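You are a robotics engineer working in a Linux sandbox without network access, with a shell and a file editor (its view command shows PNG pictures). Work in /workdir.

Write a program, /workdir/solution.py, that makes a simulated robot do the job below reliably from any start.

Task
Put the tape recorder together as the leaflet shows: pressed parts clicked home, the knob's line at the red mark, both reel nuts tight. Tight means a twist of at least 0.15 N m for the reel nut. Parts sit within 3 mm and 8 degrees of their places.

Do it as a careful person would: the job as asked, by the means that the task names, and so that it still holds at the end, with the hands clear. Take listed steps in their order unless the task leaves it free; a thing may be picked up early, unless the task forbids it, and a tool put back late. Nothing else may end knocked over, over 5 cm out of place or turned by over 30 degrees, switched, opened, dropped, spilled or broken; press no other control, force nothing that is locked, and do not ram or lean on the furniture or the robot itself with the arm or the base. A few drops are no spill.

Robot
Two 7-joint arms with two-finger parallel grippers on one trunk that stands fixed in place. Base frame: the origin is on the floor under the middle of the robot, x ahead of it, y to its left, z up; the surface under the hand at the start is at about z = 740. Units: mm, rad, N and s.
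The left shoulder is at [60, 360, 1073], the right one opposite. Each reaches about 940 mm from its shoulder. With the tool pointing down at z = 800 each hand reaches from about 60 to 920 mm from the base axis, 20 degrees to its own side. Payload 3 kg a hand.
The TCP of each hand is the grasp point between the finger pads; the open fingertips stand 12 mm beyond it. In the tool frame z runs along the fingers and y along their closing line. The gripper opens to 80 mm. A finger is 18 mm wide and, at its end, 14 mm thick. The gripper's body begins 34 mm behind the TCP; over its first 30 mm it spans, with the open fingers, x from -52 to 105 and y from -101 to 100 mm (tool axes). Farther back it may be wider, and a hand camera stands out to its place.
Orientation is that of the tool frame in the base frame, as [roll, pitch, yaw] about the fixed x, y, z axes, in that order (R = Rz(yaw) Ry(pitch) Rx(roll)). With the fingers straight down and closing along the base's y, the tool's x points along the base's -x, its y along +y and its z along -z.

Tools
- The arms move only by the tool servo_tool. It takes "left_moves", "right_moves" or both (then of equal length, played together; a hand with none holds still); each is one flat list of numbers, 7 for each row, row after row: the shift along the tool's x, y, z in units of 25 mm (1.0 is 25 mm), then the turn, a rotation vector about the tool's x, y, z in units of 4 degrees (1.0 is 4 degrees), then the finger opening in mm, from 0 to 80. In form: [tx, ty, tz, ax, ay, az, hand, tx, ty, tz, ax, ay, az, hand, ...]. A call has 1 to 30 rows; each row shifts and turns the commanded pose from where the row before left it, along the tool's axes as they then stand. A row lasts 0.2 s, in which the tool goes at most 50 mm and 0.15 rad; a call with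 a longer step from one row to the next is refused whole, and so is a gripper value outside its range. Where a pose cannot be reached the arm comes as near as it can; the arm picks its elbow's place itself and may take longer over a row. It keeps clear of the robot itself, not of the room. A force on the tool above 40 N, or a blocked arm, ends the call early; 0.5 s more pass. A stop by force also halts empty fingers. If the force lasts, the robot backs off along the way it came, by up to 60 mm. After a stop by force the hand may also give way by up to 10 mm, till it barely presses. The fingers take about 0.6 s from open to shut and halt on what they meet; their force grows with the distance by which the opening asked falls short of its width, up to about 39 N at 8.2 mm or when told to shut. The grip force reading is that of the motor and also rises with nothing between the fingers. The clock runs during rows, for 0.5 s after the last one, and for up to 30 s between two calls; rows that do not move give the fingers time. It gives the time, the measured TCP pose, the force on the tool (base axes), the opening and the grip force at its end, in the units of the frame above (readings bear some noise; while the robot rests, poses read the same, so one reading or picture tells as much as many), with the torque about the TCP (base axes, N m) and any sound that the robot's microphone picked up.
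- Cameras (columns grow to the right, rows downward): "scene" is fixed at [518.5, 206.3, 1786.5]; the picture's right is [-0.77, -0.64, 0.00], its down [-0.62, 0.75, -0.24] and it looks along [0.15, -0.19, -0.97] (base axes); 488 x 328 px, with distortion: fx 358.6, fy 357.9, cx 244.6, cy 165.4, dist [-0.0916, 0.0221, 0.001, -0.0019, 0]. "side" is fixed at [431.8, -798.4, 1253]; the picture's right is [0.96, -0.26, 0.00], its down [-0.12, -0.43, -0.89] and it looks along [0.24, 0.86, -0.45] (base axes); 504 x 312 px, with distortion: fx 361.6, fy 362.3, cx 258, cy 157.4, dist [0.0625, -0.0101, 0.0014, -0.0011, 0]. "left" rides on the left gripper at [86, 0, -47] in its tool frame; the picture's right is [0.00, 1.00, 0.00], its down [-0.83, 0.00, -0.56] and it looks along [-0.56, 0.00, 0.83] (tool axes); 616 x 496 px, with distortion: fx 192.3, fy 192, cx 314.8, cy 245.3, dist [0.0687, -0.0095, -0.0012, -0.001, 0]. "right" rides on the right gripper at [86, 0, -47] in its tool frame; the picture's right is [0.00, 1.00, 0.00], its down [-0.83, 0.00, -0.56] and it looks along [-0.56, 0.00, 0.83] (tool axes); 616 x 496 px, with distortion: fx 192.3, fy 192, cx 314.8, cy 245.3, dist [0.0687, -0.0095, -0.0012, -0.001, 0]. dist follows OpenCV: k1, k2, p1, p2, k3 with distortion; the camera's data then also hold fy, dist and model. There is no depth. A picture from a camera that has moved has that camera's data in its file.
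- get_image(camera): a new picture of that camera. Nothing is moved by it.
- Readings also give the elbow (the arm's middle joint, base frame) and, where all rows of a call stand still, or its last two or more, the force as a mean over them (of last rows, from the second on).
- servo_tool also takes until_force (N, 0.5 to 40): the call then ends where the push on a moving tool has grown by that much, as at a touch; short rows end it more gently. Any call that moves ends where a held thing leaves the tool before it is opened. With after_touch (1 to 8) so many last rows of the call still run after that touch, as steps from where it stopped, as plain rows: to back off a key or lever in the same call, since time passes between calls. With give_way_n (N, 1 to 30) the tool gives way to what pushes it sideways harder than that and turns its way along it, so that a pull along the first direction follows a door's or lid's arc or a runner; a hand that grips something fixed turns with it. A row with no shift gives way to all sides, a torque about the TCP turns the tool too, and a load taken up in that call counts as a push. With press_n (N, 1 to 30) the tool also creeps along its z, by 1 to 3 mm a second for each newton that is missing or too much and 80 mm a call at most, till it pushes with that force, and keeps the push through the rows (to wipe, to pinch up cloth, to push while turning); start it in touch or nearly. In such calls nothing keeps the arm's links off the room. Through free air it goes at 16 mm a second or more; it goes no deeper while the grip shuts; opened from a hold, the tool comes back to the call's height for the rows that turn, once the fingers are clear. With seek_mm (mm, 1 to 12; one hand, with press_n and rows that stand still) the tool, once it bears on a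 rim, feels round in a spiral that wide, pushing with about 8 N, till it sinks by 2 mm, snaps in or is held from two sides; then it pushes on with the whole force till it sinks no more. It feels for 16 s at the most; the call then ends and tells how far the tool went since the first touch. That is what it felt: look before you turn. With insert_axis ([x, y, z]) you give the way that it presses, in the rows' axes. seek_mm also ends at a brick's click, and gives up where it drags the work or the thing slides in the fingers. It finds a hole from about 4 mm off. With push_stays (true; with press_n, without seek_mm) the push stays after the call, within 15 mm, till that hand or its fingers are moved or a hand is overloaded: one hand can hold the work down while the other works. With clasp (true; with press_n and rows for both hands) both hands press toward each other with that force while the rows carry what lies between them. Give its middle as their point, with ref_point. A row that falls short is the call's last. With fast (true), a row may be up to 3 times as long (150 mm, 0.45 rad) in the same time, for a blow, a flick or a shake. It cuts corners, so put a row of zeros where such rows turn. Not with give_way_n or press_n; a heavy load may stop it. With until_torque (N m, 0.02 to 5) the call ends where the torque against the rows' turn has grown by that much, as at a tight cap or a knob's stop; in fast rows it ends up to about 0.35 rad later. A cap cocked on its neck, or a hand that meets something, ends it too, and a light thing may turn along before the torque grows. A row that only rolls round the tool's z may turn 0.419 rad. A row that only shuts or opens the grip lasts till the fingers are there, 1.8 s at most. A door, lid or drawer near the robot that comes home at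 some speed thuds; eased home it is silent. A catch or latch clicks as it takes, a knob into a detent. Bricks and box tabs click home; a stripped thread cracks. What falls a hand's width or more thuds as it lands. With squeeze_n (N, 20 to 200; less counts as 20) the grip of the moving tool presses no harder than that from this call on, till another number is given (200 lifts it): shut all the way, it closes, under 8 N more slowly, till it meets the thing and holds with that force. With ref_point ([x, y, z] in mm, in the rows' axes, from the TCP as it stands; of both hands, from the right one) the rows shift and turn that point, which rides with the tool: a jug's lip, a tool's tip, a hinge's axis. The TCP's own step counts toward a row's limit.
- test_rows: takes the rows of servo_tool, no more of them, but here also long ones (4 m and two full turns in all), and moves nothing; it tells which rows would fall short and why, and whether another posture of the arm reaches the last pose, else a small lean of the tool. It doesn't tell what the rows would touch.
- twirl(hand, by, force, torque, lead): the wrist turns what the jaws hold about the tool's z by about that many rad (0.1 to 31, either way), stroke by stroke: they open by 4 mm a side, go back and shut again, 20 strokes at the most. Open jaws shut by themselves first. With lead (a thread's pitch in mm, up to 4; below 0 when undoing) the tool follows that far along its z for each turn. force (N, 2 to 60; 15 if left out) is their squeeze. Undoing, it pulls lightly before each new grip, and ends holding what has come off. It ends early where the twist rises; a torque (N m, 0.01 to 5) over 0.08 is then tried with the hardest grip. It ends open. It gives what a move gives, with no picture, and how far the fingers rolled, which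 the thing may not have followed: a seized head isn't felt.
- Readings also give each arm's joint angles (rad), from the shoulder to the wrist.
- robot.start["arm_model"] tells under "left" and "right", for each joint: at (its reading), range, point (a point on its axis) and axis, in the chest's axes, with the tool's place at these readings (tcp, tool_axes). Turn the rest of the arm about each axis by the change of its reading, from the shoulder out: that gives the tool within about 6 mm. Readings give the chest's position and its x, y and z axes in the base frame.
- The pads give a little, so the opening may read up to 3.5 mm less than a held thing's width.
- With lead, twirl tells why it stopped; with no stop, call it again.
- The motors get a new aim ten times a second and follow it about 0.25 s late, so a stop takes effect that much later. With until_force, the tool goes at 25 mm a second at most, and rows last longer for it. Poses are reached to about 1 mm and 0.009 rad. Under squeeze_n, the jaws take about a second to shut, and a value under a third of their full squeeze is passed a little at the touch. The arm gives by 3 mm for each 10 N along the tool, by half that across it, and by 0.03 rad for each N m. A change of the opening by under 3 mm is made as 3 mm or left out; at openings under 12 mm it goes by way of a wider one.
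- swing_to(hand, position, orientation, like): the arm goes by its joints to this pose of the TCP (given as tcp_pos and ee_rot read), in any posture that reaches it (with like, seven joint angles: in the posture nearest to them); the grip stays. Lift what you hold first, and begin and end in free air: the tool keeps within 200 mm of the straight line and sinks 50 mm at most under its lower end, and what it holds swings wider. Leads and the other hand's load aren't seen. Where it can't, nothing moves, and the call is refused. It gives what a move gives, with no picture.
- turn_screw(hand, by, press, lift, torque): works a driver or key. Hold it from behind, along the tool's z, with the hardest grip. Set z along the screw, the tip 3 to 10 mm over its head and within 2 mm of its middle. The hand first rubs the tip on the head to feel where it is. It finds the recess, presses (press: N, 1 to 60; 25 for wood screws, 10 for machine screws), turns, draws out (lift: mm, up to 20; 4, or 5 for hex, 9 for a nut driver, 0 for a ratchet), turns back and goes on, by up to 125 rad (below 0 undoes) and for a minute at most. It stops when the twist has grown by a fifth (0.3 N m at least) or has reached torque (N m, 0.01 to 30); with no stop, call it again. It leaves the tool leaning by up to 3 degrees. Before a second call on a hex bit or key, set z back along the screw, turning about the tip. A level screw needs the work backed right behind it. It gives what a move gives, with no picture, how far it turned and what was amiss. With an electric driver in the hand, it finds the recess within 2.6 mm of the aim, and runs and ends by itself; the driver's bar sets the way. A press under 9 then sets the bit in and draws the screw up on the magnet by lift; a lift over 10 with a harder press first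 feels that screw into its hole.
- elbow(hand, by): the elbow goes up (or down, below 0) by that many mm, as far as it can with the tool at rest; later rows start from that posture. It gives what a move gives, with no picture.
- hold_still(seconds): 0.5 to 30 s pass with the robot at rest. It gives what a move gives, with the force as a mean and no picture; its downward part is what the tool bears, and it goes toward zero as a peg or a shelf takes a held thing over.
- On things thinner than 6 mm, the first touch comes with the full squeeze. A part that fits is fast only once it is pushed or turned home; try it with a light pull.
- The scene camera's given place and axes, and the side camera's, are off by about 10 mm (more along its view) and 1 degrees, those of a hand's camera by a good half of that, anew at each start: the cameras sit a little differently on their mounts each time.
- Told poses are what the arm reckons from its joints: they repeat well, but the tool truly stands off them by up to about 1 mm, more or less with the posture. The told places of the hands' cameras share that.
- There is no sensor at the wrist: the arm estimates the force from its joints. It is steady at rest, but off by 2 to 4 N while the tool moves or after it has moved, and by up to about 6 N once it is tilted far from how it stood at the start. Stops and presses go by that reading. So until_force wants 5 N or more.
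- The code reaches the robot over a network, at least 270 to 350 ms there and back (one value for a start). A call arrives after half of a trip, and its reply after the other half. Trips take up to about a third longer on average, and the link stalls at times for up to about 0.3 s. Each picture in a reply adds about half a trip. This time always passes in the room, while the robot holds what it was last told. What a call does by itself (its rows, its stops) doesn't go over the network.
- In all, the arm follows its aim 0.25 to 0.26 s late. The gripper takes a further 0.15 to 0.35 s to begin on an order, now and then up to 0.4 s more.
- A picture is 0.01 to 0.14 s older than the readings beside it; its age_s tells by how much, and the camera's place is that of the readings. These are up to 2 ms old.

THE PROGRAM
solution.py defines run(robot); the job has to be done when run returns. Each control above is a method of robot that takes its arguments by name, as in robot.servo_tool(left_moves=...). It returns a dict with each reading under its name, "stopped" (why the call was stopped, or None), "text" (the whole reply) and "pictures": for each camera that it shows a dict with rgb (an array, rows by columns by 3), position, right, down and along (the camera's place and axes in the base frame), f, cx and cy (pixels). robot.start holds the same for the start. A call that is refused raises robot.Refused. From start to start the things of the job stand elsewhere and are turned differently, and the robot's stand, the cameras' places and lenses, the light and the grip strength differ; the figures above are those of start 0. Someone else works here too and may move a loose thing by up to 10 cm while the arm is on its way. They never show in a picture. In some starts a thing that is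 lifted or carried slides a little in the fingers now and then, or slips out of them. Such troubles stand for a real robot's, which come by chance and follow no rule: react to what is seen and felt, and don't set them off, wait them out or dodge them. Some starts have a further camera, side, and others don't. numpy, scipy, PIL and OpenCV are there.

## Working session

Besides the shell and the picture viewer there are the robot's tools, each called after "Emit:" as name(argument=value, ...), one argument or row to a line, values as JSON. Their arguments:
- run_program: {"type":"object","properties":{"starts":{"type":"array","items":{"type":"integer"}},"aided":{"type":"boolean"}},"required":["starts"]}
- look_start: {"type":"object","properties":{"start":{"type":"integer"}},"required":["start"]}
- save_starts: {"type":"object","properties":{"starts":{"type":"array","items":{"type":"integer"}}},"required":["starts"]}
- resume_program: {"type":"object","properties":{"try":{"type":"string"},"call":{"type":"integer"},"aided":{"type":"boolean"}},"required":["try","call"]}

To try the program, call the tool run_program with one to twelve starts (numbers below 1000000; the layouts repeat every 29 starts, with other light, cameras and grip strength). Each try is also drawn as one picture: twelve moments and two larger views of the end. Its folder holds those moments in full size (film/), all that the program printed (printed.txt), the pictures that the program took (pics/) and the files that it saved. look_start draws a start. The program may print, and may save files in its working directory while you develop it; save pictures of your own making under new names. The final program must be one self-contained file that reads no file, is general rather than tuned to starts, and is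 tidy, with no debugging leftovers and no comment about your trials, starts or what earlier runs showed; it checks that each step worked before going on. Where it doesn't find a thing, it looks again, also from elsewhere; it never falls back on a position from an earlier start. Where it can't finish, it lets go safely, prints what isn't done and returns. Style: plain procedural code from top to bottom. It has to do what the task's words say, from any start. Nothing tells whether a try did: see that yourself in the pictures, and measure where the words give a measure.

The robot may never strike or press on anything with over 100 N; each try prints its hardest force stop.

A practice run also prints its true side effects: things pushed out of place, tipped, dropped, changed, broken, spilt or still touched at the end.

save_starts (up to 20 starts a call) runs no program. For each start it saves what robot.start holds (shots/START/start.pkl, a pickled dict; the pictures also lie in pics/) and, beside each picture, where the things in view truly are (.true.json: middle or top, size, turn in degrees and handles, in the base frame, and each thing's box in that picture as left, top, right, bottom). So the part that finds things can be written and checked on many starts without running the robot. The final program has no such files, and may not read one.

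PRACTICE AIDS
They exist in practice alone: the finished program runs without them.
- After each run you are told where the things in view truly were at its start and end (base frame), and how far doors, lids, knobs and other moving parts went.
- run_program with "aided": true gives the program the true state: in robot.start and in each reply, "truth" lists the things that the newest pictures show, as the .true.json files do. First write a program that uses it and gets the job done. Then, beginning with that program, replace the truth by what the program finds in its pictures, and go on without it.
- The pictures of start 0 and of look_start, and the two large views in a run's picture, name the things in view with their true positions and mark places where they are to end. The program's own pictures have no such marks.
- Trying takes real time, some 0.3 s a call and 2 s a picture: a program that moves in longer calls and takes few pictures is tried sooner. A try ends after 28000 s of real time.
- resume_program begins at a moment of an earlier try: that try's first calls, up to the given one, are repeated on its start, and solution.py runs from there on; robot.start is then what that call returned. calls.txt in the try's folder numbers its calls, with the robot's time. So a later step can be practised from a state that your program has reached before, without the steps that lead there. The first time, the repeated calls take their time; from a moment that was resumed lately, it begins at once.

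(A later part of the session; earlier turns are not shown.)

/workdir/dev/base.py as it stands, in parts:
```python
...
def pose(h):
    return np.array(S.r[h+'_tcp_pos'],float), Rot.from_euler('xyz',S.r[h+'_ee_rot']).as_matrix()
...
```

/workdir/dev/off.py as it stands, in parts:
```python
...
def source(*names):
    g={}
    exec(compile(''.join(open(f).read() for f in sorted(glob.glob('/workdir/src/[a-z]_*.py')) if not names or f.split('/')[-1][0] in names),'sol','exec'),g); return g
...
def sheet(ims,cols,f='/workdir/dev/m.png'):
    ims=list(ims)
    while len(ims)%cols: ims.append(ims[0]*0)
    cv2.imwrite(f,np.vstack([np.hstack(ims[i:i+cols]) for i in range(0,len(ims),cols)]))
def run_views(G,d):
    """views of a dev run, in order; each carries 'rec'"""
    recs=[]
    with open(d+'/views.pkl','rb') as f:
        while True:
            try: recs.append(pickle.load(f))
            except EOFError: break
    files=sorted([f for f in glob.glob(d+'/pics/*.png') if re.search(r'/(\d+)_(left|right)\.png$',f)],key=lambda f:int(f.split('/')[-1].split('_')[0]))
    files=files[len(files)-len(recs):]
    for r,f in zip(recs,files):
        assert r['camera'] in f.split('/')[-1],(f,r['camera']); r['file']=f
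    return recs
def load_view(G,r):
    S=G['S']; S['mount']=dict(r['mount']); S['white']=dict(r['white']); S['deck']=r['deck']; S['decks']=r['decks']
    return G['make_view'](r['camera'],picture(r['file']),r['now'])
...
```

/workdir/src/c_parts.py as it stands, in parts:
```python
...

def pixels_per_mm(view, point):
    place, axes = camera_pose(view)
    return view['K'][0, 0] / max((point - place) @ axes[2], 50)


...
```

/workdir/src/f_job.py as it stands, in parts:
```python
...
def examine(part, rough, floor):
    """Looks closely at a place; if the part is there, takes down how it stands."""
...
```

Emit:
run_program(
  starts=[0,7,10,8],
  aided=true,
)

```text
start 0: the program ran to its end; ended at 212 s after 91 calls; force stops 0; side effects: none; picture: runs/023_start0/film.png
truly, at the start (base frame, mm): tape recorder middle [866.0, 5.0, 792.0], turned -90.0 degrees; reel platter middle [691.0, -43.0, 745.0], turned -36.0 degrees; full reel middle [833.0, -277.0, 746.0], turned -97.0 degrees; guide roller middle [685.0, 209.0, 747.0], turned 65.0 degrees; reel platter middle [703.0, -215.0, 745.0], turned -100.0 degrees; empty reel middle [804.0, 255.0, 746.0], turned -88.0 degrees; guide roller middle [591.0, 158.0, 747.0], turned -150.0 degrees; pinch roller middle [558.0, 324.0, 747.0], turned -41.0 degrees; reel nut middle [607.0, 220.0, 748.0], turned 66.0 degrees; reel nut middle [581.0, -195.0, 748.0], turned 108.0 degrees; roller cap middle [687.0, -301.0, 746.0], turned -9.0 degrees; roller cap middle [691.0, -346.0, 746.0], turned 77.0 degrees; roller cap middle [710.0, 18.0, 746.0], turned 180.0 degrees; head block middle [691.0, 136.0, 749.0], turned 115.0 degrees; head cover middle [618.0, 30.0, 752.0], turned -6.0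 degrees; speed knob middle [582.0, -42.0, 748.0], turned 68.0 degrees
truly, at the end (base frame, mm): tape recorder middle [866.0, 5.0, 792.0], turned -90.0 degrees; reel platter middle [705.0, 280.0, 745.0], turned -37.0 degrees; full reel middle [833.0, -277.0, 746.0], turned -97.0 degrees; guide roller middle [685.0, 209.0, 747.0], turned 65.0 degrees; reel platter middle [703.0, -215.0, 745.0], turned -100.0 degrees; empty reel middle [804.0, 255.0, 746.0], turned -88.0 degrees; guide roller middle [591.0, 158.0, 747.0], turned -150.0 degrees; pinch roller middle [558.0, 324.0, 747.0], turned -41.0 degrees; reel nut middle [607.0, 220.0, 748.0], turned 66.0 degrees; reel nut middle [600.0, -200.0, 748.0], turned 87.0 degrees; roller cap middle [687.0, -301.0, 746.0], turned -9.0 degrees; roller cap middle [691.0, -346.0, 746.0], turned 77.0 degrees; roller cap middle [710.0, 18.0, 746.0], turned 180.0 degrees; head block middle [630.0, 307.0, 749.0], turned 151.0 degrees; head cover middle [651.0, 244.0, 752.0], turned -10.0 degrees; speed knob middle [610.0, -158.0, 748.0], turned 81.0 degrees
Stopped: there is no room to take or to put down the speed knob
Not done: head block, speed knob, head cover, pinch roller, guide roller, guide roller, roller cap, roller cap, roller cap, reel platter, reel platter, full reel, empty reel, reel nut, reel nut

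start 7: the program ran to its end; ended at 582 s after 267 calls; force stops 1, the hardest at 40 N; side effects: none; picture: runs/023_start7/film.png
truly, at the start (base frame, mm): tape recorder middle [879.0, -55.0, 792.0], turned 92.0 degrees; reel platter middle [675.0, 201.0, 745.0], turned -115.0 degrees; full reel middle [738.0, -322.0, 746.0], turned -176.0 degrees; guide roller middle [596.0, 141.0, 747.0], turned 164.0 degrees; reel platter middle [676.0, 70.0, 745.0], turned -140.0 degrees; empty reel middle [885.0, 208.0, 746.0], turned -86.0 degrees; guide roller middle [658.0, -126.0, 747.0], turned 10.0 degrees; pinch roller middle [700.0, -39.0, 747.0], turned -39.0 degrees; reel nut middle [732.0, 272.0, 748.0], turned 132.0 degrees; reel nut middle [623.0, -276.0, 748.0], turned 115.0 degrees; roller cap middle [733.0, -154.0, 746.0], turned -109.0 degrees; roller cap middle [712.0, -112.0, 746.0], turned -105.0 degrees; roller cap middle [687.0, -171.0, 746.0], turned 157.0 degrees; head block middle [625.0, 279.0, 749.0], turned -34.0 degrees; head cover middle [584.0, -145.0, 752.0], turned 130.0 degrees; speed knob middle [600.0, -40.0, 748.0], turned -177.0 degrees
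truly, at the end (base frame, mm): tape recorder middle [680.0, -52.0, 792.0], turned 90.0 degrees; reel platter middle [675.0, 201.0, 745.0], turned -115.0 degrees; full reel middle [738.0, -322.0, 746.0], turned -176.0 degrees; guide roller middle [595.0, 151.0, 747.0], turned -157.0 degrees; reel platter middle [715.0, 150.0, 745.0], turned 170.0 degrees; empty reel middle [885.0, 208.0, 746.0], turned -86.0 degrees; guide roller middle [656.0, -315.0, 747.0], turned 21.0 degrees; pinch roller middle [645.0, 160.0, 747.0], turned -139.0 degrees; reel nut middle [732.0, 272.0, 748.0], turned 132.0 degrees; reel nut middle [604.0, -262.0, 748.0], turned 150.0 degrees; roller cap middle [840.0, -295.0, 746.0], turned -9.0 degrees; roller cap middle [822.0, -314.0, 746.0], turned -95.0 degrees; roller cap middle [830.0, -263.0, 746.0], turned -154.0 degrees; head block middle [625.0, 279.0, 749.0], turned -34.0 degrees; head cover middle [601.0, -318.0, 752.0], turned 130.0 degrees; speed knob middle [600.0, 190.0, 748.0], turned -180.0 degrees
Stopped: 32 is not a number from 1 to 30
Not done: head block, speed knob, head cover, pinch roller, guide roller, guide roller, roller cap, roller cap, roller cap, reel platter, reel platter, full reel, empty reel, reel nut, reel nut

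start 10: the program ran to its end; ended at 693 s after 292 calls; force stops 3, the hardest at 58 N; side effects: tr heads on the floor; picture: runs/023_start10/film.png
truly, at the start (base frame, mm): tape recorder middle [851.0, 79.0, 792.0], turned -93.0 degrees; reel platter middle [666.0, 186.0, 745.0], turned 14.0 degrees; full reel middle [785.0, -180.0, 746.0], turned -102.0 degrees; guide roller middle [633.0, 366.0, 747.0], turned 51.0 degrees; reel platter middle [628.0, -82.0, 745.0], turned 74.0 degrees; empty reel middle [821.0, 314.0, 746.0], turned -94.0 degrees; guide roller middle [614.0, 261.0, 747.0], turned 176.0 degrees; pinch roller middle [659.0, 93.0, 747.0], turned 178.0 degrees; reel nut middle [652.0, 292.0, 748.0], turned -179.0 degrees; reel nut middle [631.0, -259.0, 748.0], turned -19.0 degrees; roller cap middle [703.0, 37.0, 746.0], turned -93.0 degrees; roller cap middle [886.0, -136.0, 746.0], turned 84.0 degrees; roller cap middle [579.0, -142.0, 746.0], turned 121.0 degrees; head block middle [567.0, 350.0, 749.0], turned -68.0 degrees; head cover middle [631.0, 28.0, 752.0], turned -115.0 degrees; speed knob middle [554.0, -46.0, 748.0], turned 88.0 degrees
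truly, at the end (base frame, mm): tape recorder middle [708.0, 79.0, 792.0], turned -90.0 degrees; reel platter middle [690.0, 325.0, 745.0], turned -56.0 degrees; full reel middle [785.0, -180.0, 746.0], turned -102.0 degrees; guide roller middle [633.0, 366.0, 747.0], turned 51.0 degrees; reel platter middle [630.0, -180.0, 745.0], turned 84.0 degrees; empty reel middle [821.0, 314.0, 746.0], turned -94.0 degrees; guide roller middle [614.0, 335.0, 747.0], turned -113.0 degrees; pinch roller middle [594.0, 290.0, 747.0], turned 136.0 degrees; reel nut middle [652.0, 292.0, 748.0], turned -179.0 degrees; reel nut middle [631.0, -259.0, 748.0], turned -19.0 degrees; roller cap middle [595.0, -125.0, 746.0], turned -33.0 degrees; roller cap middle [886.0, -136.0, 746.0], turned 84.0 degrees; roller cap middle [579.0, -142.0, 746.0], turned 121.0 degrees; head block middle [239.0, 19.0, 9.0], turned -86.0 degrees; head cover middle [670.0, -131.0, 752.0], turned 0.0 degrees; speed knob middle [601.0, -219.0, 748.0], turned 52.0 degrees
aces
    score, headings = match_kind(kind, views, cells, floor)
                      ~~~~~~~~~~^^^^^^^^^^^^^^^^^^^^^^^^^^^
  File "solution.py", line 316, in match_kind
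    step = cells[1, 0, 0] - cells[0, 0, 0]
           ~~~~~^^^^^^^^^
IndexError: index 1 is out of bounds for axis 0 with size 0

start 8: the program ran to its end; ended at 2104 s after 938 calls; force stops 0; side effects: none; picture: runs/023_start8/film.png
truly, at the start (base frame, mm): tape recorder middle [894.0, 115.0, 792.0], turned -88.0 degrees; reel platter middle [610.0, 322.0, 745.0], turned -110.0 degrees; full reel middle [870.0, -140.0, 746.0], turned -155.0 degrees; guide roller middle [676.0, 86.0, 747.0], turned -10.0 degrees; reel platter middle [649.0, -83.0, 745.0], turned -74.0 degrees; empty reel middle [808.0, 358.0, 746.0], turned -90.0 degrees; guide roller middle [723.0, 152.0, 747.0], turned -104.0 degrees; pinch roller middle [617.0, 398.0, 747.0], turned 99.0 degrees; reel nut middle [692.0, 338.0, 748.0], turned -132.0 degrees; reel nut middle [714.0, -100.0, 748.0], turned 76.0 degrees; roller cap middle [651.0, -206.0, 746.0], turned 22.0 degrees; roller cap middle [713.0, 247.0, 746.0], turned -58.0 degrees; roller cap middle [597.0, 132.0, 746.0], turned -75.0 degrees; head block middle [640.0, 226.0, 749.0], turned -80.0 degrees; head cover middle [742.0, -206.0, 752.0], turned -57.0 degrees; speed knob middle [635.0, 96.0, 748.0], turned -106.0 degrees
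truly, at the end (base frame, mm): tape recorder middle [712.0, 112.0, 792.0], turned -90.0 degrees; reel platter middle [754.0, 184.0, 817.0], turned -33.0 degrees; full reel middle [754.0, 183.0, 828.0], turned -90.0 degrees; guide roller middle [663.0, -6.0, 819.0], turned 21.0 degrees; reel platter middle [755.0, 40.0, 817.0], turned 166.0 degrees; empty reel middle [755.0, 40.0, 828.0], turned -92.0 degrees; guide roller middle [662.0, 230.0, 819.0], turned -131.0 degrees; pinch roller middle [638.0, 54.0, 819.0], turned 118.0 degrees; reel nut middle [741.0, 306.0, 748.0], turned 37.0 degrees; reel nut middle [754.0, 40.0, 849.0], turned 7.0 degrees; roller cap middle [620.0, -59.0, 747.0], turned 58.0 degrees; roller cap middle [684.0, 406.0, 747.0], turned 86.0 degrees; roller cap middle [638.0, 54.0, 833.0], turned 102.0 degrees; head block middle [654.0, 124.0, 822.0], turned -90.0 degrees; head cover middle [654.0, 124.0, 824.0], turned 90.0 degrees; speed knob middle [628.0, 190.0, 822.0], turned -90.0 degrees
Not done: roller cap, roller cap, reel nut
```

```bash
cd /workdir; cat > dev/lg.sh <<'E'
#!/bin/sh
# usage: lg.sh run [from] [to] ; compact log
awk -v a=${2:-0} -v b=${3:-99999} '/^   \./{ if (/stopped|out of reach|heard/ && !/until_force|press_n/ && $2>=a && $2<=b) print; next} $1>=a && $1<=b' /workdir/runs/$1/log.txt | grep -v 'deck check\| real \| keep \| found \|underside\| aimed ' | sed 's/np.float[0-9]*//g; s/array//g; s/TRUTH err/E/; s/  */ /g' | cut -c1-${W:-150}
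E
chmod +x dev/lg.sh; dev/lg.sh 023_start0 60 | grep -v 'took\|confirm\| put '; echo; dev/lg.sh 023_start7 500; tail -30 runs/023_start7/log.txt | grep '^   \.' | cut -c1-220 | head -24
```

```text
73 shift reel platter left [692. -43. -0.] 0 [705. 279.81] yaw 0 0 0 0 9
109 shift head block left [687. 134. 115.] 0 [625. 304.81] yaw -50 -30 0 0 10
134 shift reel nut right [ 582. -195. -0.] 0 [ 600. -200.19] yaw 60 40 0 0 33
156 shift speed knob right [582. -43. 158.] 0 [ 615. -230.19] yaw 78 100 0 0 39
 . 173.3 r p[611.5, -210.2, 783.7] F[0.6, 1.0, 0.5] w0.0 stopped in row 9 (right hand): the held thing left the tool; the commanded pose is now the me
173 LOST speed knob [ 611.5 -210.2 783.7] 0.0 stopped in row 9 (right hand): the held thing left the tool; the commanded pose is now the measured one
181 places speed knob [(0.68, ([ 618., -159., 0.]), 740.0)]
195 stances speed knob [(0.23, 0), (0.35, 180), (0.19, 90), (0.22, 90), (0.55, 90), (0.4, 90), (0.41, 90), (0.47, 90)]
195 examined speed knob 0.55 [ 612.14 -159.92 58.18] 740.0 90 E [ 2.1 -1.9] -112.8 tilt 0 z 748.0
204 ORACLE BAD speed knob truth [610.0, -158.0, 748.0] 81.0 0 740.0 mine True [ 612.14 -159.92 58.18] 90 740.0

513 deck right [680.74 -51.12 89.6 ] 0.22 [ 1.08 -1.79 3.59 0.54 0.56 -0.05]
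513 mount head block left [627. 284. 326.] yaw 56 -180 17
521 confirm head block 0.96 [-0.3 -1.2] -0.3 E [-0.7 -0.3] -0.2 tilt 0 z 749.0
530 took head block miss [ 0.6 -0.1 -0.2] w 47.6
541 in hand head block E [-0.1 -0.6] -0.3 tilt 0 z 844.0 expected z 843.8
548 touch head block 1.6 [-1.2, -0.8, 2.8]
554 STOPPED 32 is not a number from 1 to 30
 . 565.1 l p[625.2, 281.8, 753.5] F[0.1, -0.2, 2.9] w47.6 stopped in row 15 (left hand): the force on the tool passed its limit at 40 N (the readings 
572 put head block 0.1
576 confirm head block 0.97 [ 0.2 -0.3] -0.7 E [-0.5 -0.6] -0.9 tilt 0 z 749.0
   . 526.3  l p[626.5, 282.0, 755.2] F[0.0, -0.6, 2.7] w59.1
   . 527.4  l p[627.5, 282.6, 755.1] F[-0.4, -1.2, 2.3] w59.1
   . 528.5 {'until_force': 10} l p[627.5, 282.2, 753.4] F[0.0, -1.6, 2.7] w59.1
   . 530.5  l p[627.5, 282.3, 753.5] F[0.2, -1.6, 2.8] w47.6
   . 537.3  l p[703.5, 34.6, 871.9] F[0.2, 0.2, 1.8] w47.6
   . 540.8  l p[733.4, -63.6, 848.3] F[1.1, 0.0, 1.9] w47.6
   . 542.4  l p[733.8, -64.0, 848.6] F[2.0, 0.5, 2.1] w47.6
   . 543.8 {'until_force': 12} l p[733.6, -63.8, 838.4] F[0.6, -1.2, 1.2] w47.6
   . 545.0  l p[733.6, -64.0, 838.6] F[0.6, -1.3, 1.1] w47.6
   . 548.2 {'until_force': 6} l p[733.7, -64.4, 827.1] F[-1.2, -0.8, 2.8] w47.6 stopped in row 10 (left hand): the force on the tool changed by as much as was asked; the commanded pose now lies on the row's line, as far 
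   . 550.1 {'press_n': 14} l p[733.7, -64.8, 826.9] F[-6.9, 3.0, 14.1] w47.6
   . 552.0 {'press_n': 20} l p[733.7, -64.9, 826.9] F[-10.0, 5.6, 19.5] w47.6
   . 553.9 {'press_n': 26} l p[733.7, -64.9, 826.8] F[-13.6, 8.0, 26.2] w47.6
   . 561.2  l p[645.7, 216.6, 859.2] F[0.8, 0.5, 1.5] w47.6
   . 565.1  l p[625.2, 281.8, 753.5] F[0.1, -0.2, 2.9] w47.6 stopped in row 15 (left hand): the force on the tool passed its limit at 40 N (the readings are from after the stop); the commanded pose is now the measured on
   . 569.8  l p[627.2, 282.4, 763.2] F[1.4, -0.1, 1.0] w47.6
   . 571.9 {'until_force': 6} l p[626.8, 282.8, 753.6] F[0.4, -0.4, 3.5] w47.6
   . 572.9  l p[626.9, 282.4, 754.6] F[0.6, 0.0, 2.4] w47.6
   . 574.5  l p[626.9, 282.4, 754.6] F[0.6, -0.1, 2.9] w58.7
   . 576.0  l p[626.9, 281.7, 785.0] F[1.3, -0.6, -0.3] w58.7
   . 580.4  l p[470.0, 401.2, 989.0] F[1.3, -2.2, 1.5] w58.7
   . 581.7  r p[470.4, -400.3, 990.3] F[-1.2, -0.8, 2.2] w79.6
```

```bash
cd /workdir && W=200 dev/lg.sh 023_start10 60 | grep -v 'took\|confirm\| put ' | head -60; grep -h -A5 'touch head block' runs/019_*/log.txt runs/02[01]_*/log.txt runs/023_start8/log.txt | cut -c1-130
```

```text
82 shift reel platter right [628. -83. -0.] 0 [ 630. -180.31] yaw 80 90 0 0 11
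104 shift reel platter left [666. 186. -0.] 0 [690. 324.69] yaw -30 -100 0 0 17
132 shift pinch roller left [660. 92. 0.] 0 [595. 289.69] yaw 0 -40 0 0 27
156 shift speed knob right [554. -47. 177.] 0 [ 600. -220.31] yaw 87 80 0 0 41
178 INJECTED speed knob [ 575.4 -128. 783.6] uv [ 220. -266.]
178 LOST speed knob [ 575.4 -128. 783.6] 0.0 None
186 places speed knob [(0.68, ([568., -95., 0.]), 740.0)]
200 stances speed knob [(0.87, 0), (0.78, 180), (0.51, 90), (0.45, 90), (0.44, 90), (0.46, 90), (0.55, 90), (0.42, 90)]
200 examined speed knob 0.87 [567.06 -94.78 175.5 ] 740.0 0 E [ 0.1 -0.8] -1.5 tilt 0 z 748.0
200 ORACLE good speed knob truth [567.0, -94.0, 748.0] 87.0 0 740.0 mine True [567.06 -94.78 175.5 ] 0 740.0
200 shift speed knob right [567. -95. 176.] 0 [ 600. -220.31] yaw 115 80 0 0 31
222 shift guide roller left [614. 261. -0.] 0 [615. 334.69] yaw -50 30 0 0 8
244 INJECTED guide roller [614.2 279.2 814.8] uv [-189. -246.]
244 LOST guide roller [614.2 279.2 814.8] 0.0 None
252 places guide roller [(0.82, ([616., 276., 0.]), 740.0)]
265 stances guide roller [(1.0, 0), (0.59, 90), (0.57, 90), (0.56, 90), (0.61, 90), (0.58, 90), (0.56, 90)]
265 examined guide roller 1.0 [615.85 276.36 0. ] 740.0 0 E [-0.2 0.4] 0.0 tilt 0 z 747.0
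265 ORACLE good guide roller truth [616.0, 276.0, 747.0] -163.0 0 740.0 mine True [615.85 276.36 0. ] 0 740.0
265 shift guide roller left [616. 276. 0.] 0 [615. 334.69] yaw -20 30 0 0 3
289 shift roller cap left [703. 36. -0.] 0 [ 595. -125.31] yaw -190 -130 -30 -30 8
351 pulled [785. 79.7 -91.4] [786.2 78.25 -91.36]
378 pulled [711.9 78.2 -90.1] [713.23 78.46 -89.74]
401 pulled [707.5 78.5 -89.9] [707.31 78.1 -89.79]
422 deck left [707.72 78.57 -89.62] 0.18 [ 1.94 5.98 -1.76 0.38 -1.6 -0.78]
449 deck right [707.67 78.81 -89.73] 0.23 [ 0.2 2.53 -0.31 -0.48 -0.07 -0.41]
449 mount head block left [571. 351. 292.] yaw 22 0 10
 . 468.2 l p[611.7, 219.1, 861.8] F[-0.4, -0.6, 1.1] w59.6 heard: thud
470 INJECTED head block [611.7 219.3 861.9] uv [-141. -95.]
470 LOST head block [611.7 219.3 861.9] 0.0 None
477 places head block []
499 places head block [(0.32, ([680., 634., 75.]), 740.0), (0.29, ([ 674., -352., 75.]), 740.0), (0.27, ([ 714., -358., 82.]), 740.0)]
533 stances head block [(0.11, 0), (-0.04, 180), (0.08, 90)]
533 examined head block 0.11 [680.47 633.23 266.12] 740.0 0 E [437. 613.9] -7.9 tilt 180 z 9.0
550 stances head block [(0.25, 0), (0.17, 180), (0.1, 90)]
550 examined head block 0.25 [ 672.58 -353.9 265.96] 740.0 0 E [ 429.1 -373.2] -8.0 tilt 180 z 9.0
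566 stances head block [(0.15, 0), (0.24, 180), (0.13, 90)]
566 examined head block 0.24 [ 709.86 -358.58 84.58] 740.0 180 E [ 466.4 -377.9] 170.6 tilt 180 z 9.0
566 ORACLE BAD head block truth [239.0, 19.0, 9.0] -86.0 180 740.0 mine False [611.7 219.3 0. ] 0 740.0
582 stances head block [(0.15, 0), (0.17, 180), (0.28, 90)]
582 examined head block 0.28 [239.11 21.81 -87.76] 740.0 90 E [-4.4 2.5] -1.8 tilt 180 z 9.0
582 shift head block left [239. 19. -86.] 180 [895. 244.69] yaw -176 -20 -45 18 50
600 pick failed head block [238.9 19.2 756.2] 0.0
603 shift head block right [239. 19. -86.] 180 [ 680. -220.31] yaw 184 -40 18 -45 50
629 pick failed head block [239.2 18.6 755.7] 0.0
632 shift head block right [239. 19. -86.] 180 [ 680. -220.31] yaw 4 -40 18 -45 50
 . 641.7 r p[239.3, 19.2, 884.6] F[2.3, 0.6, -3.5] w59.2 right hand out of reach, approached as far as the arm can: row 30 (row 30: the arm would meet the other arm; short by 0.0 mm and 0.122 rad)
642 shift head block left [239. 19. -86.] 180 [895. 244.69] yaw 4 -20 -45 18 50
 . 647.0 r p[239.4, 19.0, 884.6] F[2.3, 0.6, -3.5] w59.2 right hand out of reach, approached as far as the arm can: row 1 (row 1: the arm would meet the other arm; short by 15.0 mm and 0.0 rad)
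 . 652.4 l p[256.8, 47.2, 889.5] F[-0.7, -1.9, 0.9] w59.2 stopped in row 12 (right hand): the force on the tool passed its limit at 58 N (the readings are from after the stop) (hand on the other arm);
652 shift head block left [239. 19. -86.] 180 [895. 244.69] yaw -176 -20 -45 18 50
 . 658.4 r p[254.3, -26.3, 911.5] F[-0.7, 1.6, 0.7] w59.2 stopped in row 5 (left hand): the force on the tool passed its limit at 44 N (the readings are from after the stop) (hand on the other arm); t
 . 662.9 l p[277.5, 32.4, 896.8] F[0.1, -2.9, 1.3] w59.0 stopped in row 7 (left hand): the force on the tool passed its limit at 48 N (the readings are from after the stop) (hand on the other arm); th
663 shift head block right [239. 19. -86.] 180 [ 680. -220.31] yaw 184 -40 18 -45 50
365 touch head block 7.4 [0.0, 0.1, -1.0]
   . 367.3 {'press_n': 8} r p[654.5, 40.0, 826.4] F[-0.5, -1.3, 7.3] w47.5
   . 369.1 {'press_n': 13} r p[654.5, 40.2, 826.3] F[-1.8, -1.9, 12.7] w47.5
   . 370.9 {'press_n': 18} r p[654.7, 40.4, 826.2] F[-4.2, -3.6, 18.5] w47.5
   . 372.7 {'press_n': 24} r p[654.7, 39.9, 825.4] F[-5.3, -5.1, 22.9] w47.5 heard: snap
373 pressed head block 0.3 True
--
413 touch head block 0.9 [-1.9, 0.4, 5.1]
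   . 415.2 {'press_n': 13} l p[657.6, 25.4, 825.9] F[-4.6, 2.0, 11.5] w47.5
   . 417.0 {'press_n': 18} l p[657.7, 25.4, 825.9] F[-6.6, 3.8, 17.0] w47.5
   . 418.8 {'press_n': 24} l p[657.4, 25.7, 825.1] F[-8.6, 6.4, 22.9] w47.5 heard: snap
419 pressed head block 0.0 True
   . 420.3  l p[657.4, 25.8, 825.1] F[-0.1, 0.6, 3.4] w47.5
--
376 touch head block 7.3 [3.0, -1.3, -1.5]
   . 378.1 {'press_n': 8} l p[656.5, 76.3, 827.4] F[2.7, 1.6, 8.1] w47.3
   . 380.0 {'press_n': 14} l p[656.5, 76.2, 827.3] F[1.4, 2.6, 12.5] w47.3
   . 381.8 {'press_n': 20} l p[656.6, 76.2, 827.2] F[-0.7, 4.2, 18.7] w47.3
   . 383.8 {'press_n': 26} l p[656.8, 76.4, 826.3] F[-3.2, 5.0, 26.2] w47.3 heard: snap
384 pressed head block 0.7 True
--
570 touch head block 1.7 [-3.6, 0.0, -1.0]
   . 572.4 {'press_n': 14} l p[658.4, 123.6, 826.4] F[-7.1, 2.8, 13.2] w47.6
   . 574.3 {'press_n': 20} l p[658.4, 123.6, 826.3] F[-9.5, 3.3, 19.1] w47.6
   . 576.2 {'press_n': 26} l p[658.2, 124.0, 825.0] F[-13.2, 3.1, 24.8] w47.6 heard: snap
576 pressed head block 0.1 True
   . 577.7  l p[658.2, 124.0, 825.0] F[-4.4, 0.4, 3.6] w47.6
```

```bash
cd /workdir && W=170 dev/lg.sh 023_start8 60 | grep -v 'took\|confirm\| put \| LOST\| mount \|in hand\| touch \|pulled\| deck \|thud' | sed 's/, 90)/)/g'
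```

```text
76 shift head block left [644. 227. 280.] 0 [700. 384.62] yaw -80 -60 0 0 16
102 shift speed knob left [636. 96. 344.] 0 [ 605. -120.38] yaw -17 30 0 0 23
125 shift guide roller right [677. 86. -0.] 0 [ 770. -100.38] yaw 30 70 0 0 29
152 shift guide roller left [723. 152. -0.] 0 [655. 374.62] yaw 0 10 0 0 7
173 INJECTED guide roller [690.7 255.5 804.4] uv [-146. -199.]
181 places guide roller [(0.77, ([700., 224., 0.]), 740.0)]
194 stances guide roller [(1.0, 0), (0.63), (0.57), (0.63), (0.62), (0.59), (0.59)]
194 examined guide roller 1.0 [699.69 222.86 -0. ] 740.0 0 E [-0.3 -0.1] 0.0 tilt 0 z 747.0
194 ORACLE good guide roller truth [700.0, 223.0, 747.0] -102.0 0 740.0 mine True [699.69 222.86 -0. ] 0 740.0
194 shift guide roller left [700. 223. -0.] 0 [655. 374.62] yaw 30 10 0 0 7
219 shift roller cap right [597. 132. 0.] 0 [ 660. -130.38] yaw 90 110 0 0 50
242 INJECTED roller cap [611.1 70.2 783.9] uv [ 37. -283.]
255 places roller cap [(1.0, ([608., 87., 0.]), 740.0), (0.2, ([536., 55., 0.]), 740.0), (0.18, ([536., 79., 0.]), 740.0)]
268 stances roller cap [(0.67, 0), (0.57, 180), (0.54), (0.57), (0.58), (0.63), (0.6), (0.56)]
268 examined roller cap 0.67 [608.01 87.7 -0. ] 740.0 0 E [ 0. -0.3] 0.0 tilt 0 z 746.0
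268 ORACLE good roller cap truth [608.0, 88.0, 746.0] -72.0 0 740.0 mine True [608.01 87.7 -0. ] 0 740.0
268 shift roller cap left [608. 88. -0.] 0 [ 670. -130.38] yaw -70 -230 0 0 50
295 shift roller cap left [713. 247. -0.] 0 [605. 364.62] yaw -50 -80 0 0 15
325 lane check reel nut
337 places reel nut [(0.59, ([673., 281., 0.]), 740.0), (0.3, ([565., 461., 0.]), 740.0), (0.3, ([685., 397., 0.]), 740.0)]
349 stances reel nut [(0.82, 0), (0.06, 180), (0.2), (0.29), (0.32), (0.18), (0.14), (0.15)]
349 examined reel nut 0.82 [673.47 282.09 -0. ] 740.0 0 E [1.5 0.1] 0.0 tilt 0 z 748.0
349 ORACLE good reel nut truth [672.0, 282.0, 748.0] -124.0 0 740.0 mine True [673.47 282.09 -0. ] 0 740.0
349 shift reel nut left [673. 282. -0.] 0 [680. 319.62] yaw -50 -90 0 0 29
498 INJECTED head block [663. 154.8 861.9] uv [-43. -49.]
505 places head block [(0.53, ([668., 173., 98.]), 812.0), (0.22, ([670., 147., 98.]), 812.0), (0.18, ([668., 199., 90.]), 812.0)]
518 stances head block [(0.99, 0), (0.56, 180), (0.25)]
518 examined head block 0.99 [668.26 172.64 275.02] 812.0 0 E [-0.2 0.2] 0.0 tilt 0 z 821.0
518 ORACLE good head block truth [664.0, 172.0, 821.0] -85.0 0 812.0 mine True [668.26 172.64 275.02] 0 812.0
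532 places head block [(0.53, ([668., 173., 98.]), 812.0), (0.21, ([672., 147., 98.]), 812.0), (0.19, ([666., 199., 98.]), 812.0)]
544 stances head block [(0.99, 0), (0.57, 180), (0.23)]
544 examined head block 0.99 [668.38 172.75 274.9 ] 812.0 0 E [-0.1 0.4] -0.1 tilt 0 z 821.0
544 ORACLE good head block truth [664.0, 172.0, 821.0] -85.0 0 812.0 mine True [668.38 172.75 274.9 ] 0 812.0
576 pressed head block 0.1 True
611 pressed speed knob 0.6 True
615 true up speed knob -2.2 E [-0.6 0.1] -2.0 tilt 0 z 822.0
638 INJECTED head cover [694.1 -26.4 861.3] uv [138. -18.]
647 places head cover [(0.93, ([ 699., -174., 98.]), 740.0), (0.33, ([ 695., -144., 98.]), 740.0), (0.14, ([ 723., -156., 15.]), 740.0)]
661 stances head cover [(0.99, 0), (1.09, 180), (0.4)]
661 examined head cover 1.09 [ 697.93 -173.97 94.13] 740.0 180 E [-0.1 0. ] 0.1 tilt 180 z 752.0
661 ORACLE good head cover truth [698.0, -174.0, 752.0] -86.0 180 740.0 mine True [ 697.93 -173.97 94.13] 180 740.0
661 shift head cover right [ 698. -174. 94.] 180 [ 750. -200.38] yaw 4 160 18 -45 10
698 places head cover [(0.89, ([ 740., -198., 68.]), 740.0), (0.48, ([ 810., -292., 165.]), 740.0), (0.38, ([ 730., -226., 75.]), 740.0)]
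715 stances head cover [(0.4, 0), (0.3, 180), (0.94)]
715 examined head cover 0.94 [ 740.03 -197.26 69.81] 740.0 90 E [ 0. -0.3] -0.2 tilt 90 z 755.0
726 ORACLE good head cover truth [740.0, -197.0, 755.0] 70.0 90 740.0 mine True [ 740.03 -197.26 69.81] 90 740.0
726 shift head cover right [ 740. -197. 70.] 90 [ 750. -195.38] yaw 160 160 18 -45 6
758 places head cover [(0.85, ([ 744., -193., 68.]), 740.0), (0.44, ([ 806., -291., 172.]), 740.0), (0.36, ([ 734., -221., 75.]), 740.0)]
776 stances head cover [(1.0, 0), (1.1, 180), (0.77)]
776 examined head cover 1.1 [ 744.7 -193.5 70.02] 740.0 180 E [-0.3 0.5] 0.0 tilt 0 z 752.0
776 ORACLE BAD head cover truth [745.0, -194.0, 752.0] 70.0 0 740.0 mine True [ 744.7 -193.5 70.02] 180 740.0
794 stances head cover [(1.0, 0), (0.9, 180), (0.76)]
794 examined head cover 1.0 [ 744.58 -193.13 69.97] 740.0 0 E [-0.4 0.9] -0.0 tilt 0 z 752.0
826 pressed head cover 0.0 True
854 INJECTED pinch roller [633.6 116.5 863.3] uv [ -5. -78.]
862 places pinch roller [(0.34, ([629., 160., 0.]), 812.0), (0.15, ([603., 256., 0.]), 812.0)]
873 stances pinch roller [(0.9, 0), (0.33), (0.18), (0.4), (0.36), (0.4), (0.36)]
873 examined pinch roller 0.9 [630.2 162.02 -0. ] 812.0 0 E [0.2 0. ] 0.0 tilt 0 z 819.0
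873 ORACLE good pinch roller truth [630.0, 162.0, 819.0] 117.0 0 812.0 mine True [630.2 162.02 -0. ] 0 812.0
896 pressed pinch roller -0.1 False
898 seated pinch roller 0.93 [-0.05 0.45] E [0. 0.3] 0.0 tilt 0 z 819.0
923 pressed guide roller 0.1 False
926 seated guide roller 0.96 [0.65 0.48] E [0. 0.4] 0.0 tilt 0 z 819.0
953 pressed guide roller -0.3 False
956 seated guide roller 0.97 [-0.08 0.31] E [-0.8 0.2] 0.0 tilt 0 z 819.0
969 places roller cap [(1.0, ([ 662., -138., 0.]), 740.0), (0.45, ([ 542., -200., 0.]), 740.0), (0.36, ([ 592., -266., 0.]), 740.0)]
986 stances roller cap [(0.83, 0), (0.73, 180), (0.58), (0.62), (0.62), (0.65), (0.68), (0.65)]
986 examined roller cap 0.83 [ 662.33 -137.68 -0. ] 740.0 0 E [-0.7 0.3] 0.0 tilt 0 z 746.0
986 ORACLE good roller cap truth [663.0, -138.0, 746.0] 162.0 0 740.0 mine True [ 662.33 -137.68 -0. ] 0 740.0
1013 pressed roller cap 0.4 True
1038 INJECTED roller cap [654.9 244.2 862. ] uv [-132. -56.]
1047 places roller cap [(1.0, ([712., 297., 0.]), 740.0), (0.33, ([738., 349., 0.]), 740.0), (0.29, ([762., 305., 0.]), 740.0)]
1066 stances roller cap [(0.73, 0), (0.63, 180), (0.56), (0.64), (0.5), (0.63), (0.76), (0.71)]
1066 examined roller cap 0.76 [712.69 298.76 124.56] 740.0 90 E [-0.3 0.8] 0.0 tilt 86 z 747.0
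1069 ORACLE good roller cap truth [713.0, 298.0, 747.0] 124.0 86 740.0 mine True [712.69 298.76 124.56] 90 740.0
1094 INJECTED roller cap [661.1 -34.7 862. ] uv [147. -51.]
1102 places roller cap [(0.67, ([ 540., -122., 0.]), 740.0), (0.65, ([620., -58., 0.]), 740.0), (0.33, ([ 548., -102., 0.]), 740.0)]
1115 stances roller cap [(0.17, 0), (0.07, 180), (0.08), (0.05), (0.27), (0.2), (0.11), (0.25)]
1115 examined roller cap 0.27 [ 537.99 -125.31 90.58] 740.0 90 E [-82. -66.3] 0.0 tilt 86 z 747.0
1135 stances roller cap [(0.66, 0), (0.56, 180), (0.55), (0.66), (0.69), (0.7), (0.41), (0.63)]
1135 examined roller cap 0.7 [620.76 -59.33 62.03] 740.0 90 E [ 0.8 -0.3] 0.0 tilt 86 z 747.0
1145 ORACLE good roller cap truth [620.0, -59.0, 747.0] 58.0 86 740.0 mine True [620.76 -59.33 62.03] -90 740.0
1169 INJECTED reel platter [688.7 246.3 871.5] uv [-134. -23.]
1177 places reel platter [(0.52, ([670., 363., 0.]), 740.0), (0.15, ([730., 255., 0.]), 812.0)]
1190 stances reel platter [(0.93, 0)]
1190 examined reel platter 0.93 [670.61 362.82 -0. ] 740.0 0 E [-0.4 -0.2] 0.0 tilt 180 z 745.0
1190 ORACLE good reel platter truth [671.0, 363.0, 745.0] -32.0 180 740.0 mine True [670.61 362.82 -0. ] 0 740.0
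1218 pressed reel platter 0.0 False
1221 seated reel platter 0.94 [-0.03 -0.07] E [-0.5 0.2] 0.0 tilt 180 z 817.0
1221 shift reel platter right [644. -91. -40.] 0 [ 645. -100.38] yaw 90 90 0 0 5
1271 INJECTED reel platter [728.2 7.4 871.5] uv [105. 16.]
1278 places reel platter [(0.53, ([725., 2., 0.]), 812.0), (0.24, ([603., 24., 0.]), 812.0)]
1292 stances reel platter [(0.96, 0)]
1292 examined reel platter 0.96 [725.78 3.96 0. ] 812.0 0 E [-0.2 -0. ] 0.0 tilt 0 z 817.0
1292 ORACLE good reel platter truth [726.0, 4.0, 817.0] 165.0 0 812.0 mine True [725.78 3.96 0. ] 0 812.0
1318 pressed reel platter 0.4 False
1321 seated reel platter 0.94 [0.49 0.64] E [-0.4 0.9] 0.0 tilt 0 z 817.0
1321 shift full reel right [ 871. -140. 55.] 0 [ 705. -185.38] yaw -55 -60 0 0 24
1383 peck [0. 0.] 4.5
1392 peck [-1.7 0. ] 22.6
1396 seated full reel 1.0 [-0.07 0.45] E [-0.5 0.7] 4.2 tilt 0 z 828.0
1399 true up full reel -6.2 E [-0.4 0.3] -2.0 tilt 0 z 828.0
1416 true up full reel -2.2 E [0.6 0.3] -1.0 tilt 0 z 828.0
1443 peck [0. 0.] 2.9
1452 peck [-1.7 0. ] 22.8
1456 seated empty reel 0.92 [-0.41 -0.34] E [-0.3 0.9] 2.2 tilt 0 z 828.0
1459 true up empty reel -2.2 E [0.1 1.3] -0.0 tilt 0 z 828.0
1474 INJECTED reel nut [735.6 218.3 872.3] uv [-106. 24.]
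1483 places reel nut [(0.8, ([741., 305., 0.]), 740.0), (0.45, ([801., 243., 0.]), 812.0), (0.4, ([793., 243., 0.]), 833.5)]
1500 stances reel nut [(0.26, 0), (0.37, 180), (0.29), (0.4), (0.34), (0.28), (0.25), (0.2)]
1500 examined reel nut 0.4 [740.3 304.47 23.1 ] 740.0 90 E [-0.7 -1.5] 0.0 tilt 0 z 748.0
1512 stances reel nut [(0.31, 0), (0.1, 180), (0.28), (0.24), (0.26), (0.23), (0.23), (0.32)]
1512 examined reel nut 0.32 [798.71 241.54 143.13] 812.0 90 E [ 57.7 -64.5] 0.0 tilt 0 z 748.0
1523 stances reel nut [(0.21, 0), (0.31, 180), (0.1), (0.14), (0.19), (0.15), (0.19), (0.2)]
1523 examined reel nut 0.31 [792.24 247.34 0. ] 833.5 180 E [ 51.2 -58.7] 0.0 tilt 0 z 748.0
1544 places reel nut [(0.74, ([740., 305., 0.]), 740.0), (0.49, ([684., 405., 0.]), 740.0), (0.36, ([802., 241., 0.]), 812.0)]
1571 stances reel nut [(0.38, 0), (0.19, 180), (0.27), (0.37), (0.25), (0.32), (0.22), (0.18)]
1571 examined reel nut 0.38 [740.21 307.24 -0. ] 740.0 0 E [-0.8 1.2] 0.0 tilt 0 z 748.0
1589 stances reel nut [(0.11, 0), (-0.02, 180), (0.0), (0.03), (0.01), (0.01), (0.06), (0.05)]
1589 examined reel nut 0.11 [687.27 402.79 -0. ] 740.0 0 E [-53.7 96.8] 0.0 tilt 0 z 748.0
1601 stances reel nut [(0.31, 0), (0.14, 180), (0.31), (0.26), (0.25), (0.24), (0.27), (0.24)]
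1601 examined reel nut 0.31 [799.62 243.86 -0. ] 812.0 0 E [ 58.6 -62.1] 0.0 tilt 0 z 748.0
1601 ORACLE BAD reel nut truth [741.0, 306.0, 748.0] 37.0 0 740.0 mine False [735.6 218.3 0. ] 0 740.0
1619 stances reel nut [(0.34, 0), (0.09, 180), (0.25), (0.33), (0.3), (0.34), (0.22), (0.16)]
1619 examined reel nut 0.34 [740.19 308.28 109.29] 740.0 90 E [-0.8 2.3] 0.0 tilt 0 z 748.0
1619 shift reel nut right [ 713. -100. 0.] 0 [ 695. -110.38] yaw 90 90 0 0 15
1672 INJECTED reel nut [743. 12.2 872.1] uv [100. 31.]
1680 places reel nut [(0.49, ([610., -5., 0.]), 833.5), (0.47, ([804., -13., 0.]), 812.0), (0.37, ([800., -7., 0.]), 833.5)]
1695 stances reel nut [(0.1, 0), (-0.02, 180), (0.12), (0.09), (0.1), (0.11), (0.13), (0.1)]
1695 examined reel nut 0.13 [606.3 -6.46 116.69] 833.5 90 E [-130.7 -0.5] 0.0 tilt 0 z 841.0
1707 stances reel nut [(0.07, 0), (-0.06, 180), (0.13), (0.11), (0.13), (0.15), (0.08), (0.12)]
1707 examined reel nut 0.15 [805.5 -16.56 86.02] 812.0 90 E [ 68.5 -10.6] 0.0 tilt 0 z 841.0
1719 stances reel nut [(0.09, 0), (-0.01, 180), (0.13), (0.1), (0.14), (0.17), (0.07), (0.12)]
1719 examined reel nut 0.17 [795.72 -3.26 65.39] 833.5 90 E [58.7 2.7] 0.0 tilt 0 z 841.0
1737 places reel nut [(0.48, ([684., 407., 0.]), 740.0), (0.37, ([804., -13., 0.]), 812.0), (0.36, ([ 978., -475., 0.]), 740.0)]
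1765 stances reel nut [(0.05, 0), (-0.02, 180), (0.01), (0.05), (0.04), (0.0), (0.08), (0.12)]
1765 examined reel nut 0.12 [678.36 407.84 170.09] 740.0 90 E [-62.6 101.8] 0.0 tilt 0 z 748.0
1782 stances reel nut [(0.04, 0), (-0.04, 180), (0.11), (0.11), (0.12), (0.04), (0.06), (0.17)]
1782 examined reel nut 0.17 [805.04 -14.82 131.31] 812.0 90 E [68. -8.8] 0.0 tilt 0 z 841.0
1792 stances reel nut [(0.25, 0), (-0.0, 180), (0.28), (0.19), (0.21), (0.13), (0.21), (0.11)]
1792 examined reel nut 0.28 [ 964.16 -475.24 15.42] 740.0 90 E [ 227.2 -469.2] 0.0 tilt 0 z 841.0
1792 ORACLE BAD reel nut truth [737.0, -6.0, 841.0] 34.0 0 833.0 mine False [743. 12.2 0. ] 0 740.0
1805 stances reel nut [(0.45, 0), (0.37, 180), (0.33), (0.34), (0.34), (0.33), (0.22), (0.25)]
1805 examined reel nut 0.45 [735.73 -3.24 34. ] 833.0 0 E [-1.3 2.8] 0.0 tilt 0 z 841.0
1805 shift reel nut right [737. -6. 34.] 0 [ 695. -110.38] yaw 114 90 15 15 2
1853 INJECTED reel nut [736.1 -4.5 871.3] uv [117. 24.]
1866 places reel nut [(0.37, ([801., -20., 0.]), 812.0), (0.34, ([797., -20., 0.]), 833.5), (0.3, ([625., 144., 0.]), 812.0)]
1879 stances reel nut [(0.22, 0), (0.09, 180), (0.13), (0.07), (0.27), (0.06), (0.14), (0.22)]
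1879 examined reel nut 0.27 [795.48 -17.29 91.72] 812.0 90 E [137.5 177.7] 0.0 tilt 89 z 753.0
1891 stances reel nut [(0.15, 0), (0.21, 180), (0.15), (0.17), (0.16), (0.16), (0.16), (0.18)]
1891 examined reel nut 0.21 [796.74 -18.95 0. ] 833.5 180 E [138.7 176.1] 0.0 tilt 89 z 753.0
1904 stances reel nut [(0.15, 0), (0.22, 180), (0.21), (0.09), (0.08), (0.07), (0.03), (0.12)]
1904 examined reel nut 0.22 [625.37 144.78 -0. ] 812.0 180 E [-115.6 -161.2] 0.0 tilt 0 z 748.0
1928 places reel nut [(0.87, ([ 658., -196., 0.]), 740.0), (0.49, ([684., 406., 0.]), 740.0), (0.39, ([ 980., -478., 0.]), 740.0)]
1947 stances reel nut [(0.26, 0), (0.25, 180), (0.28), (0.18), (0.26), (0.25), (0.26), (0.29)]
1947 examined reel nut 0.29 [ 658.73 -196.1 144.71] 740.0 90 E [ 0.7 -1.1] 0.0 tilt 89 z 753.0
1965 stances reel nut [(0.07, 0), (-0.1, 180), (0.0), (0.03), (0.11), (0.0), (0.06), (0.15)]
1965 examined reel nut 0.15 [677.73 409.47 168.26] 740.0 90 E [-63.3 103.5] 0.0 tilt 0 z 748.0
1980 stances reel nut [(0.0, 0), (0.16, 180), (0.14), (0.12), (0.09), (0.09), (0.12), (0.07)]
1980 examined reel nut 0.16 [ 979.29 -477.06 0. ] 740.0 180 E [ 321.3 -282.1] 0.0 tilt 89 z 753.0
1980 ORACLE BAD reel nut truth [658.0, -195.0, 753.0] -114.0 89 740.0 mine False [736.1 -4.5 0. ] 0 740.0
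1994 stances reel nut [(0.21, 0), (0.27, 180), (0.26), (0.16), (0.28), (0.29), (0.25), (0.31)]
1994 examined reel nut 0.31 [ 659.01 -196.48 142.55] 740.0 90 E [ 1. -1.5] 0.0 tilt 89 z 753.0
1994 shift reel nut right [ 658. -195. -114.] 90 [ 660. -195.38] yaw -24 60 18 -45 22
2028 places reel nut [(0.85, ([ 660., -194., 0.]), 740.0), (0.28, ([ 548., -242., 0.]), 740.0), (0.23, ([ 782., -318., 0.]), 740.0)]
2041 stances reel nut [(0.7, 0), (0.14, 180), (0.33), (0.21), (0.25), (0.24), (0.23), (0.37)]
2041 examined reel nut 0.7 [ 658.57 -194.12 0. ] 740.0 0 E [-0.4 0.9] 0.0 tilt 0 z 748.0
2041 ORACLE good reel nut truth [659.0, -195.0, 748.0] 6.0 0 740.0 mine True [ 658.57 -194.12 0. ] 0 740.0
2041 shift reel nut right [ 659. -194. 0.] 0 [ 635. -175.38] yaw 70 70 0 0 30
```

```bash
cd /workdir && cat > dev/v10.py <<'E'
# collects examine() cases from dev runs: views before each 'examined' line + truth
from off import *
G=source(*'abce'); S=G['S']
L=[]
for d in sorted(glob.glob('/workdir/runs/02[3-9]_*')+glob.glob('/workdir/runs/0[3-9]*')):
    if not glob.glob(d+'/views.pkl'): continue
    txt=open(d+'/log.txt').read()
    if ' examined ' not in txt: continue
    R=run_views(G,d)
    for m in re.finditer(r'^(\d+) examined (\w+ \w+) (\S+) \[(.*?)\] (\S+) (-?\d+)',txt,re.M):
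        t=int(m[1]); i=max(k for k,r in enumerate(R) if r['t']<t+0.6); pose=np.array(m[4].split(),float); kind=m[2]
        ts=[x for r in R[max(i-3,0):i+2] for x in r['truth'] or [] if x['name']==kind and np.hypot(*(pose[:2]-x['centre'][:2]))<12 and x['centre'][2]>700]
        L.append(dict(run=d.split('/')[-1],t=t,kind=kind,pose=pose,floor=float(m[5]),recs=R[i-1:i+1],truth=ts[-1] if ts else None,support=float(m[3]),lean=int(m[6])))
pickle.dump(L,open('/workdir/dev/exam.pkl','wb')); print(len(L))
ims=[]
for e in L:
    if not e['truth'] or not any(a in e['kind'] for a in sys.argv[1:]): continue
    for k,r in enumerate(e['recs']):
        v=load_view(G,r); p=np.array(e['truth']['centre']); c=G['project'](v,p); half=G['pixels_per_mm'](v,p)*(G['KINDS'][e['kind']][2]*.62+9); z=75/half; x0,y0=c-half
        im=cv2.warpAffine(cv2.imread(r['file']),np.float32([[z,0,-x0*z],[0,z,-y0*z]]),(150,150),flags=cv2.INTER_CUBIC); im=np.clip((im/255.)**.7*270,0,255).astype(np.uint8)
        if k==0: cv2.putText(im,'%d %s %d %.2f'%(e['t'],e['kind'].split()[1],e['truth']['tilt'],e['support']),(2,12),0,.42,(255,255,255))
        ims.append(im)
if ims: sheet(ims,8)
E
python dev/v10.py nut knob cap cover
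```

```text
47
```

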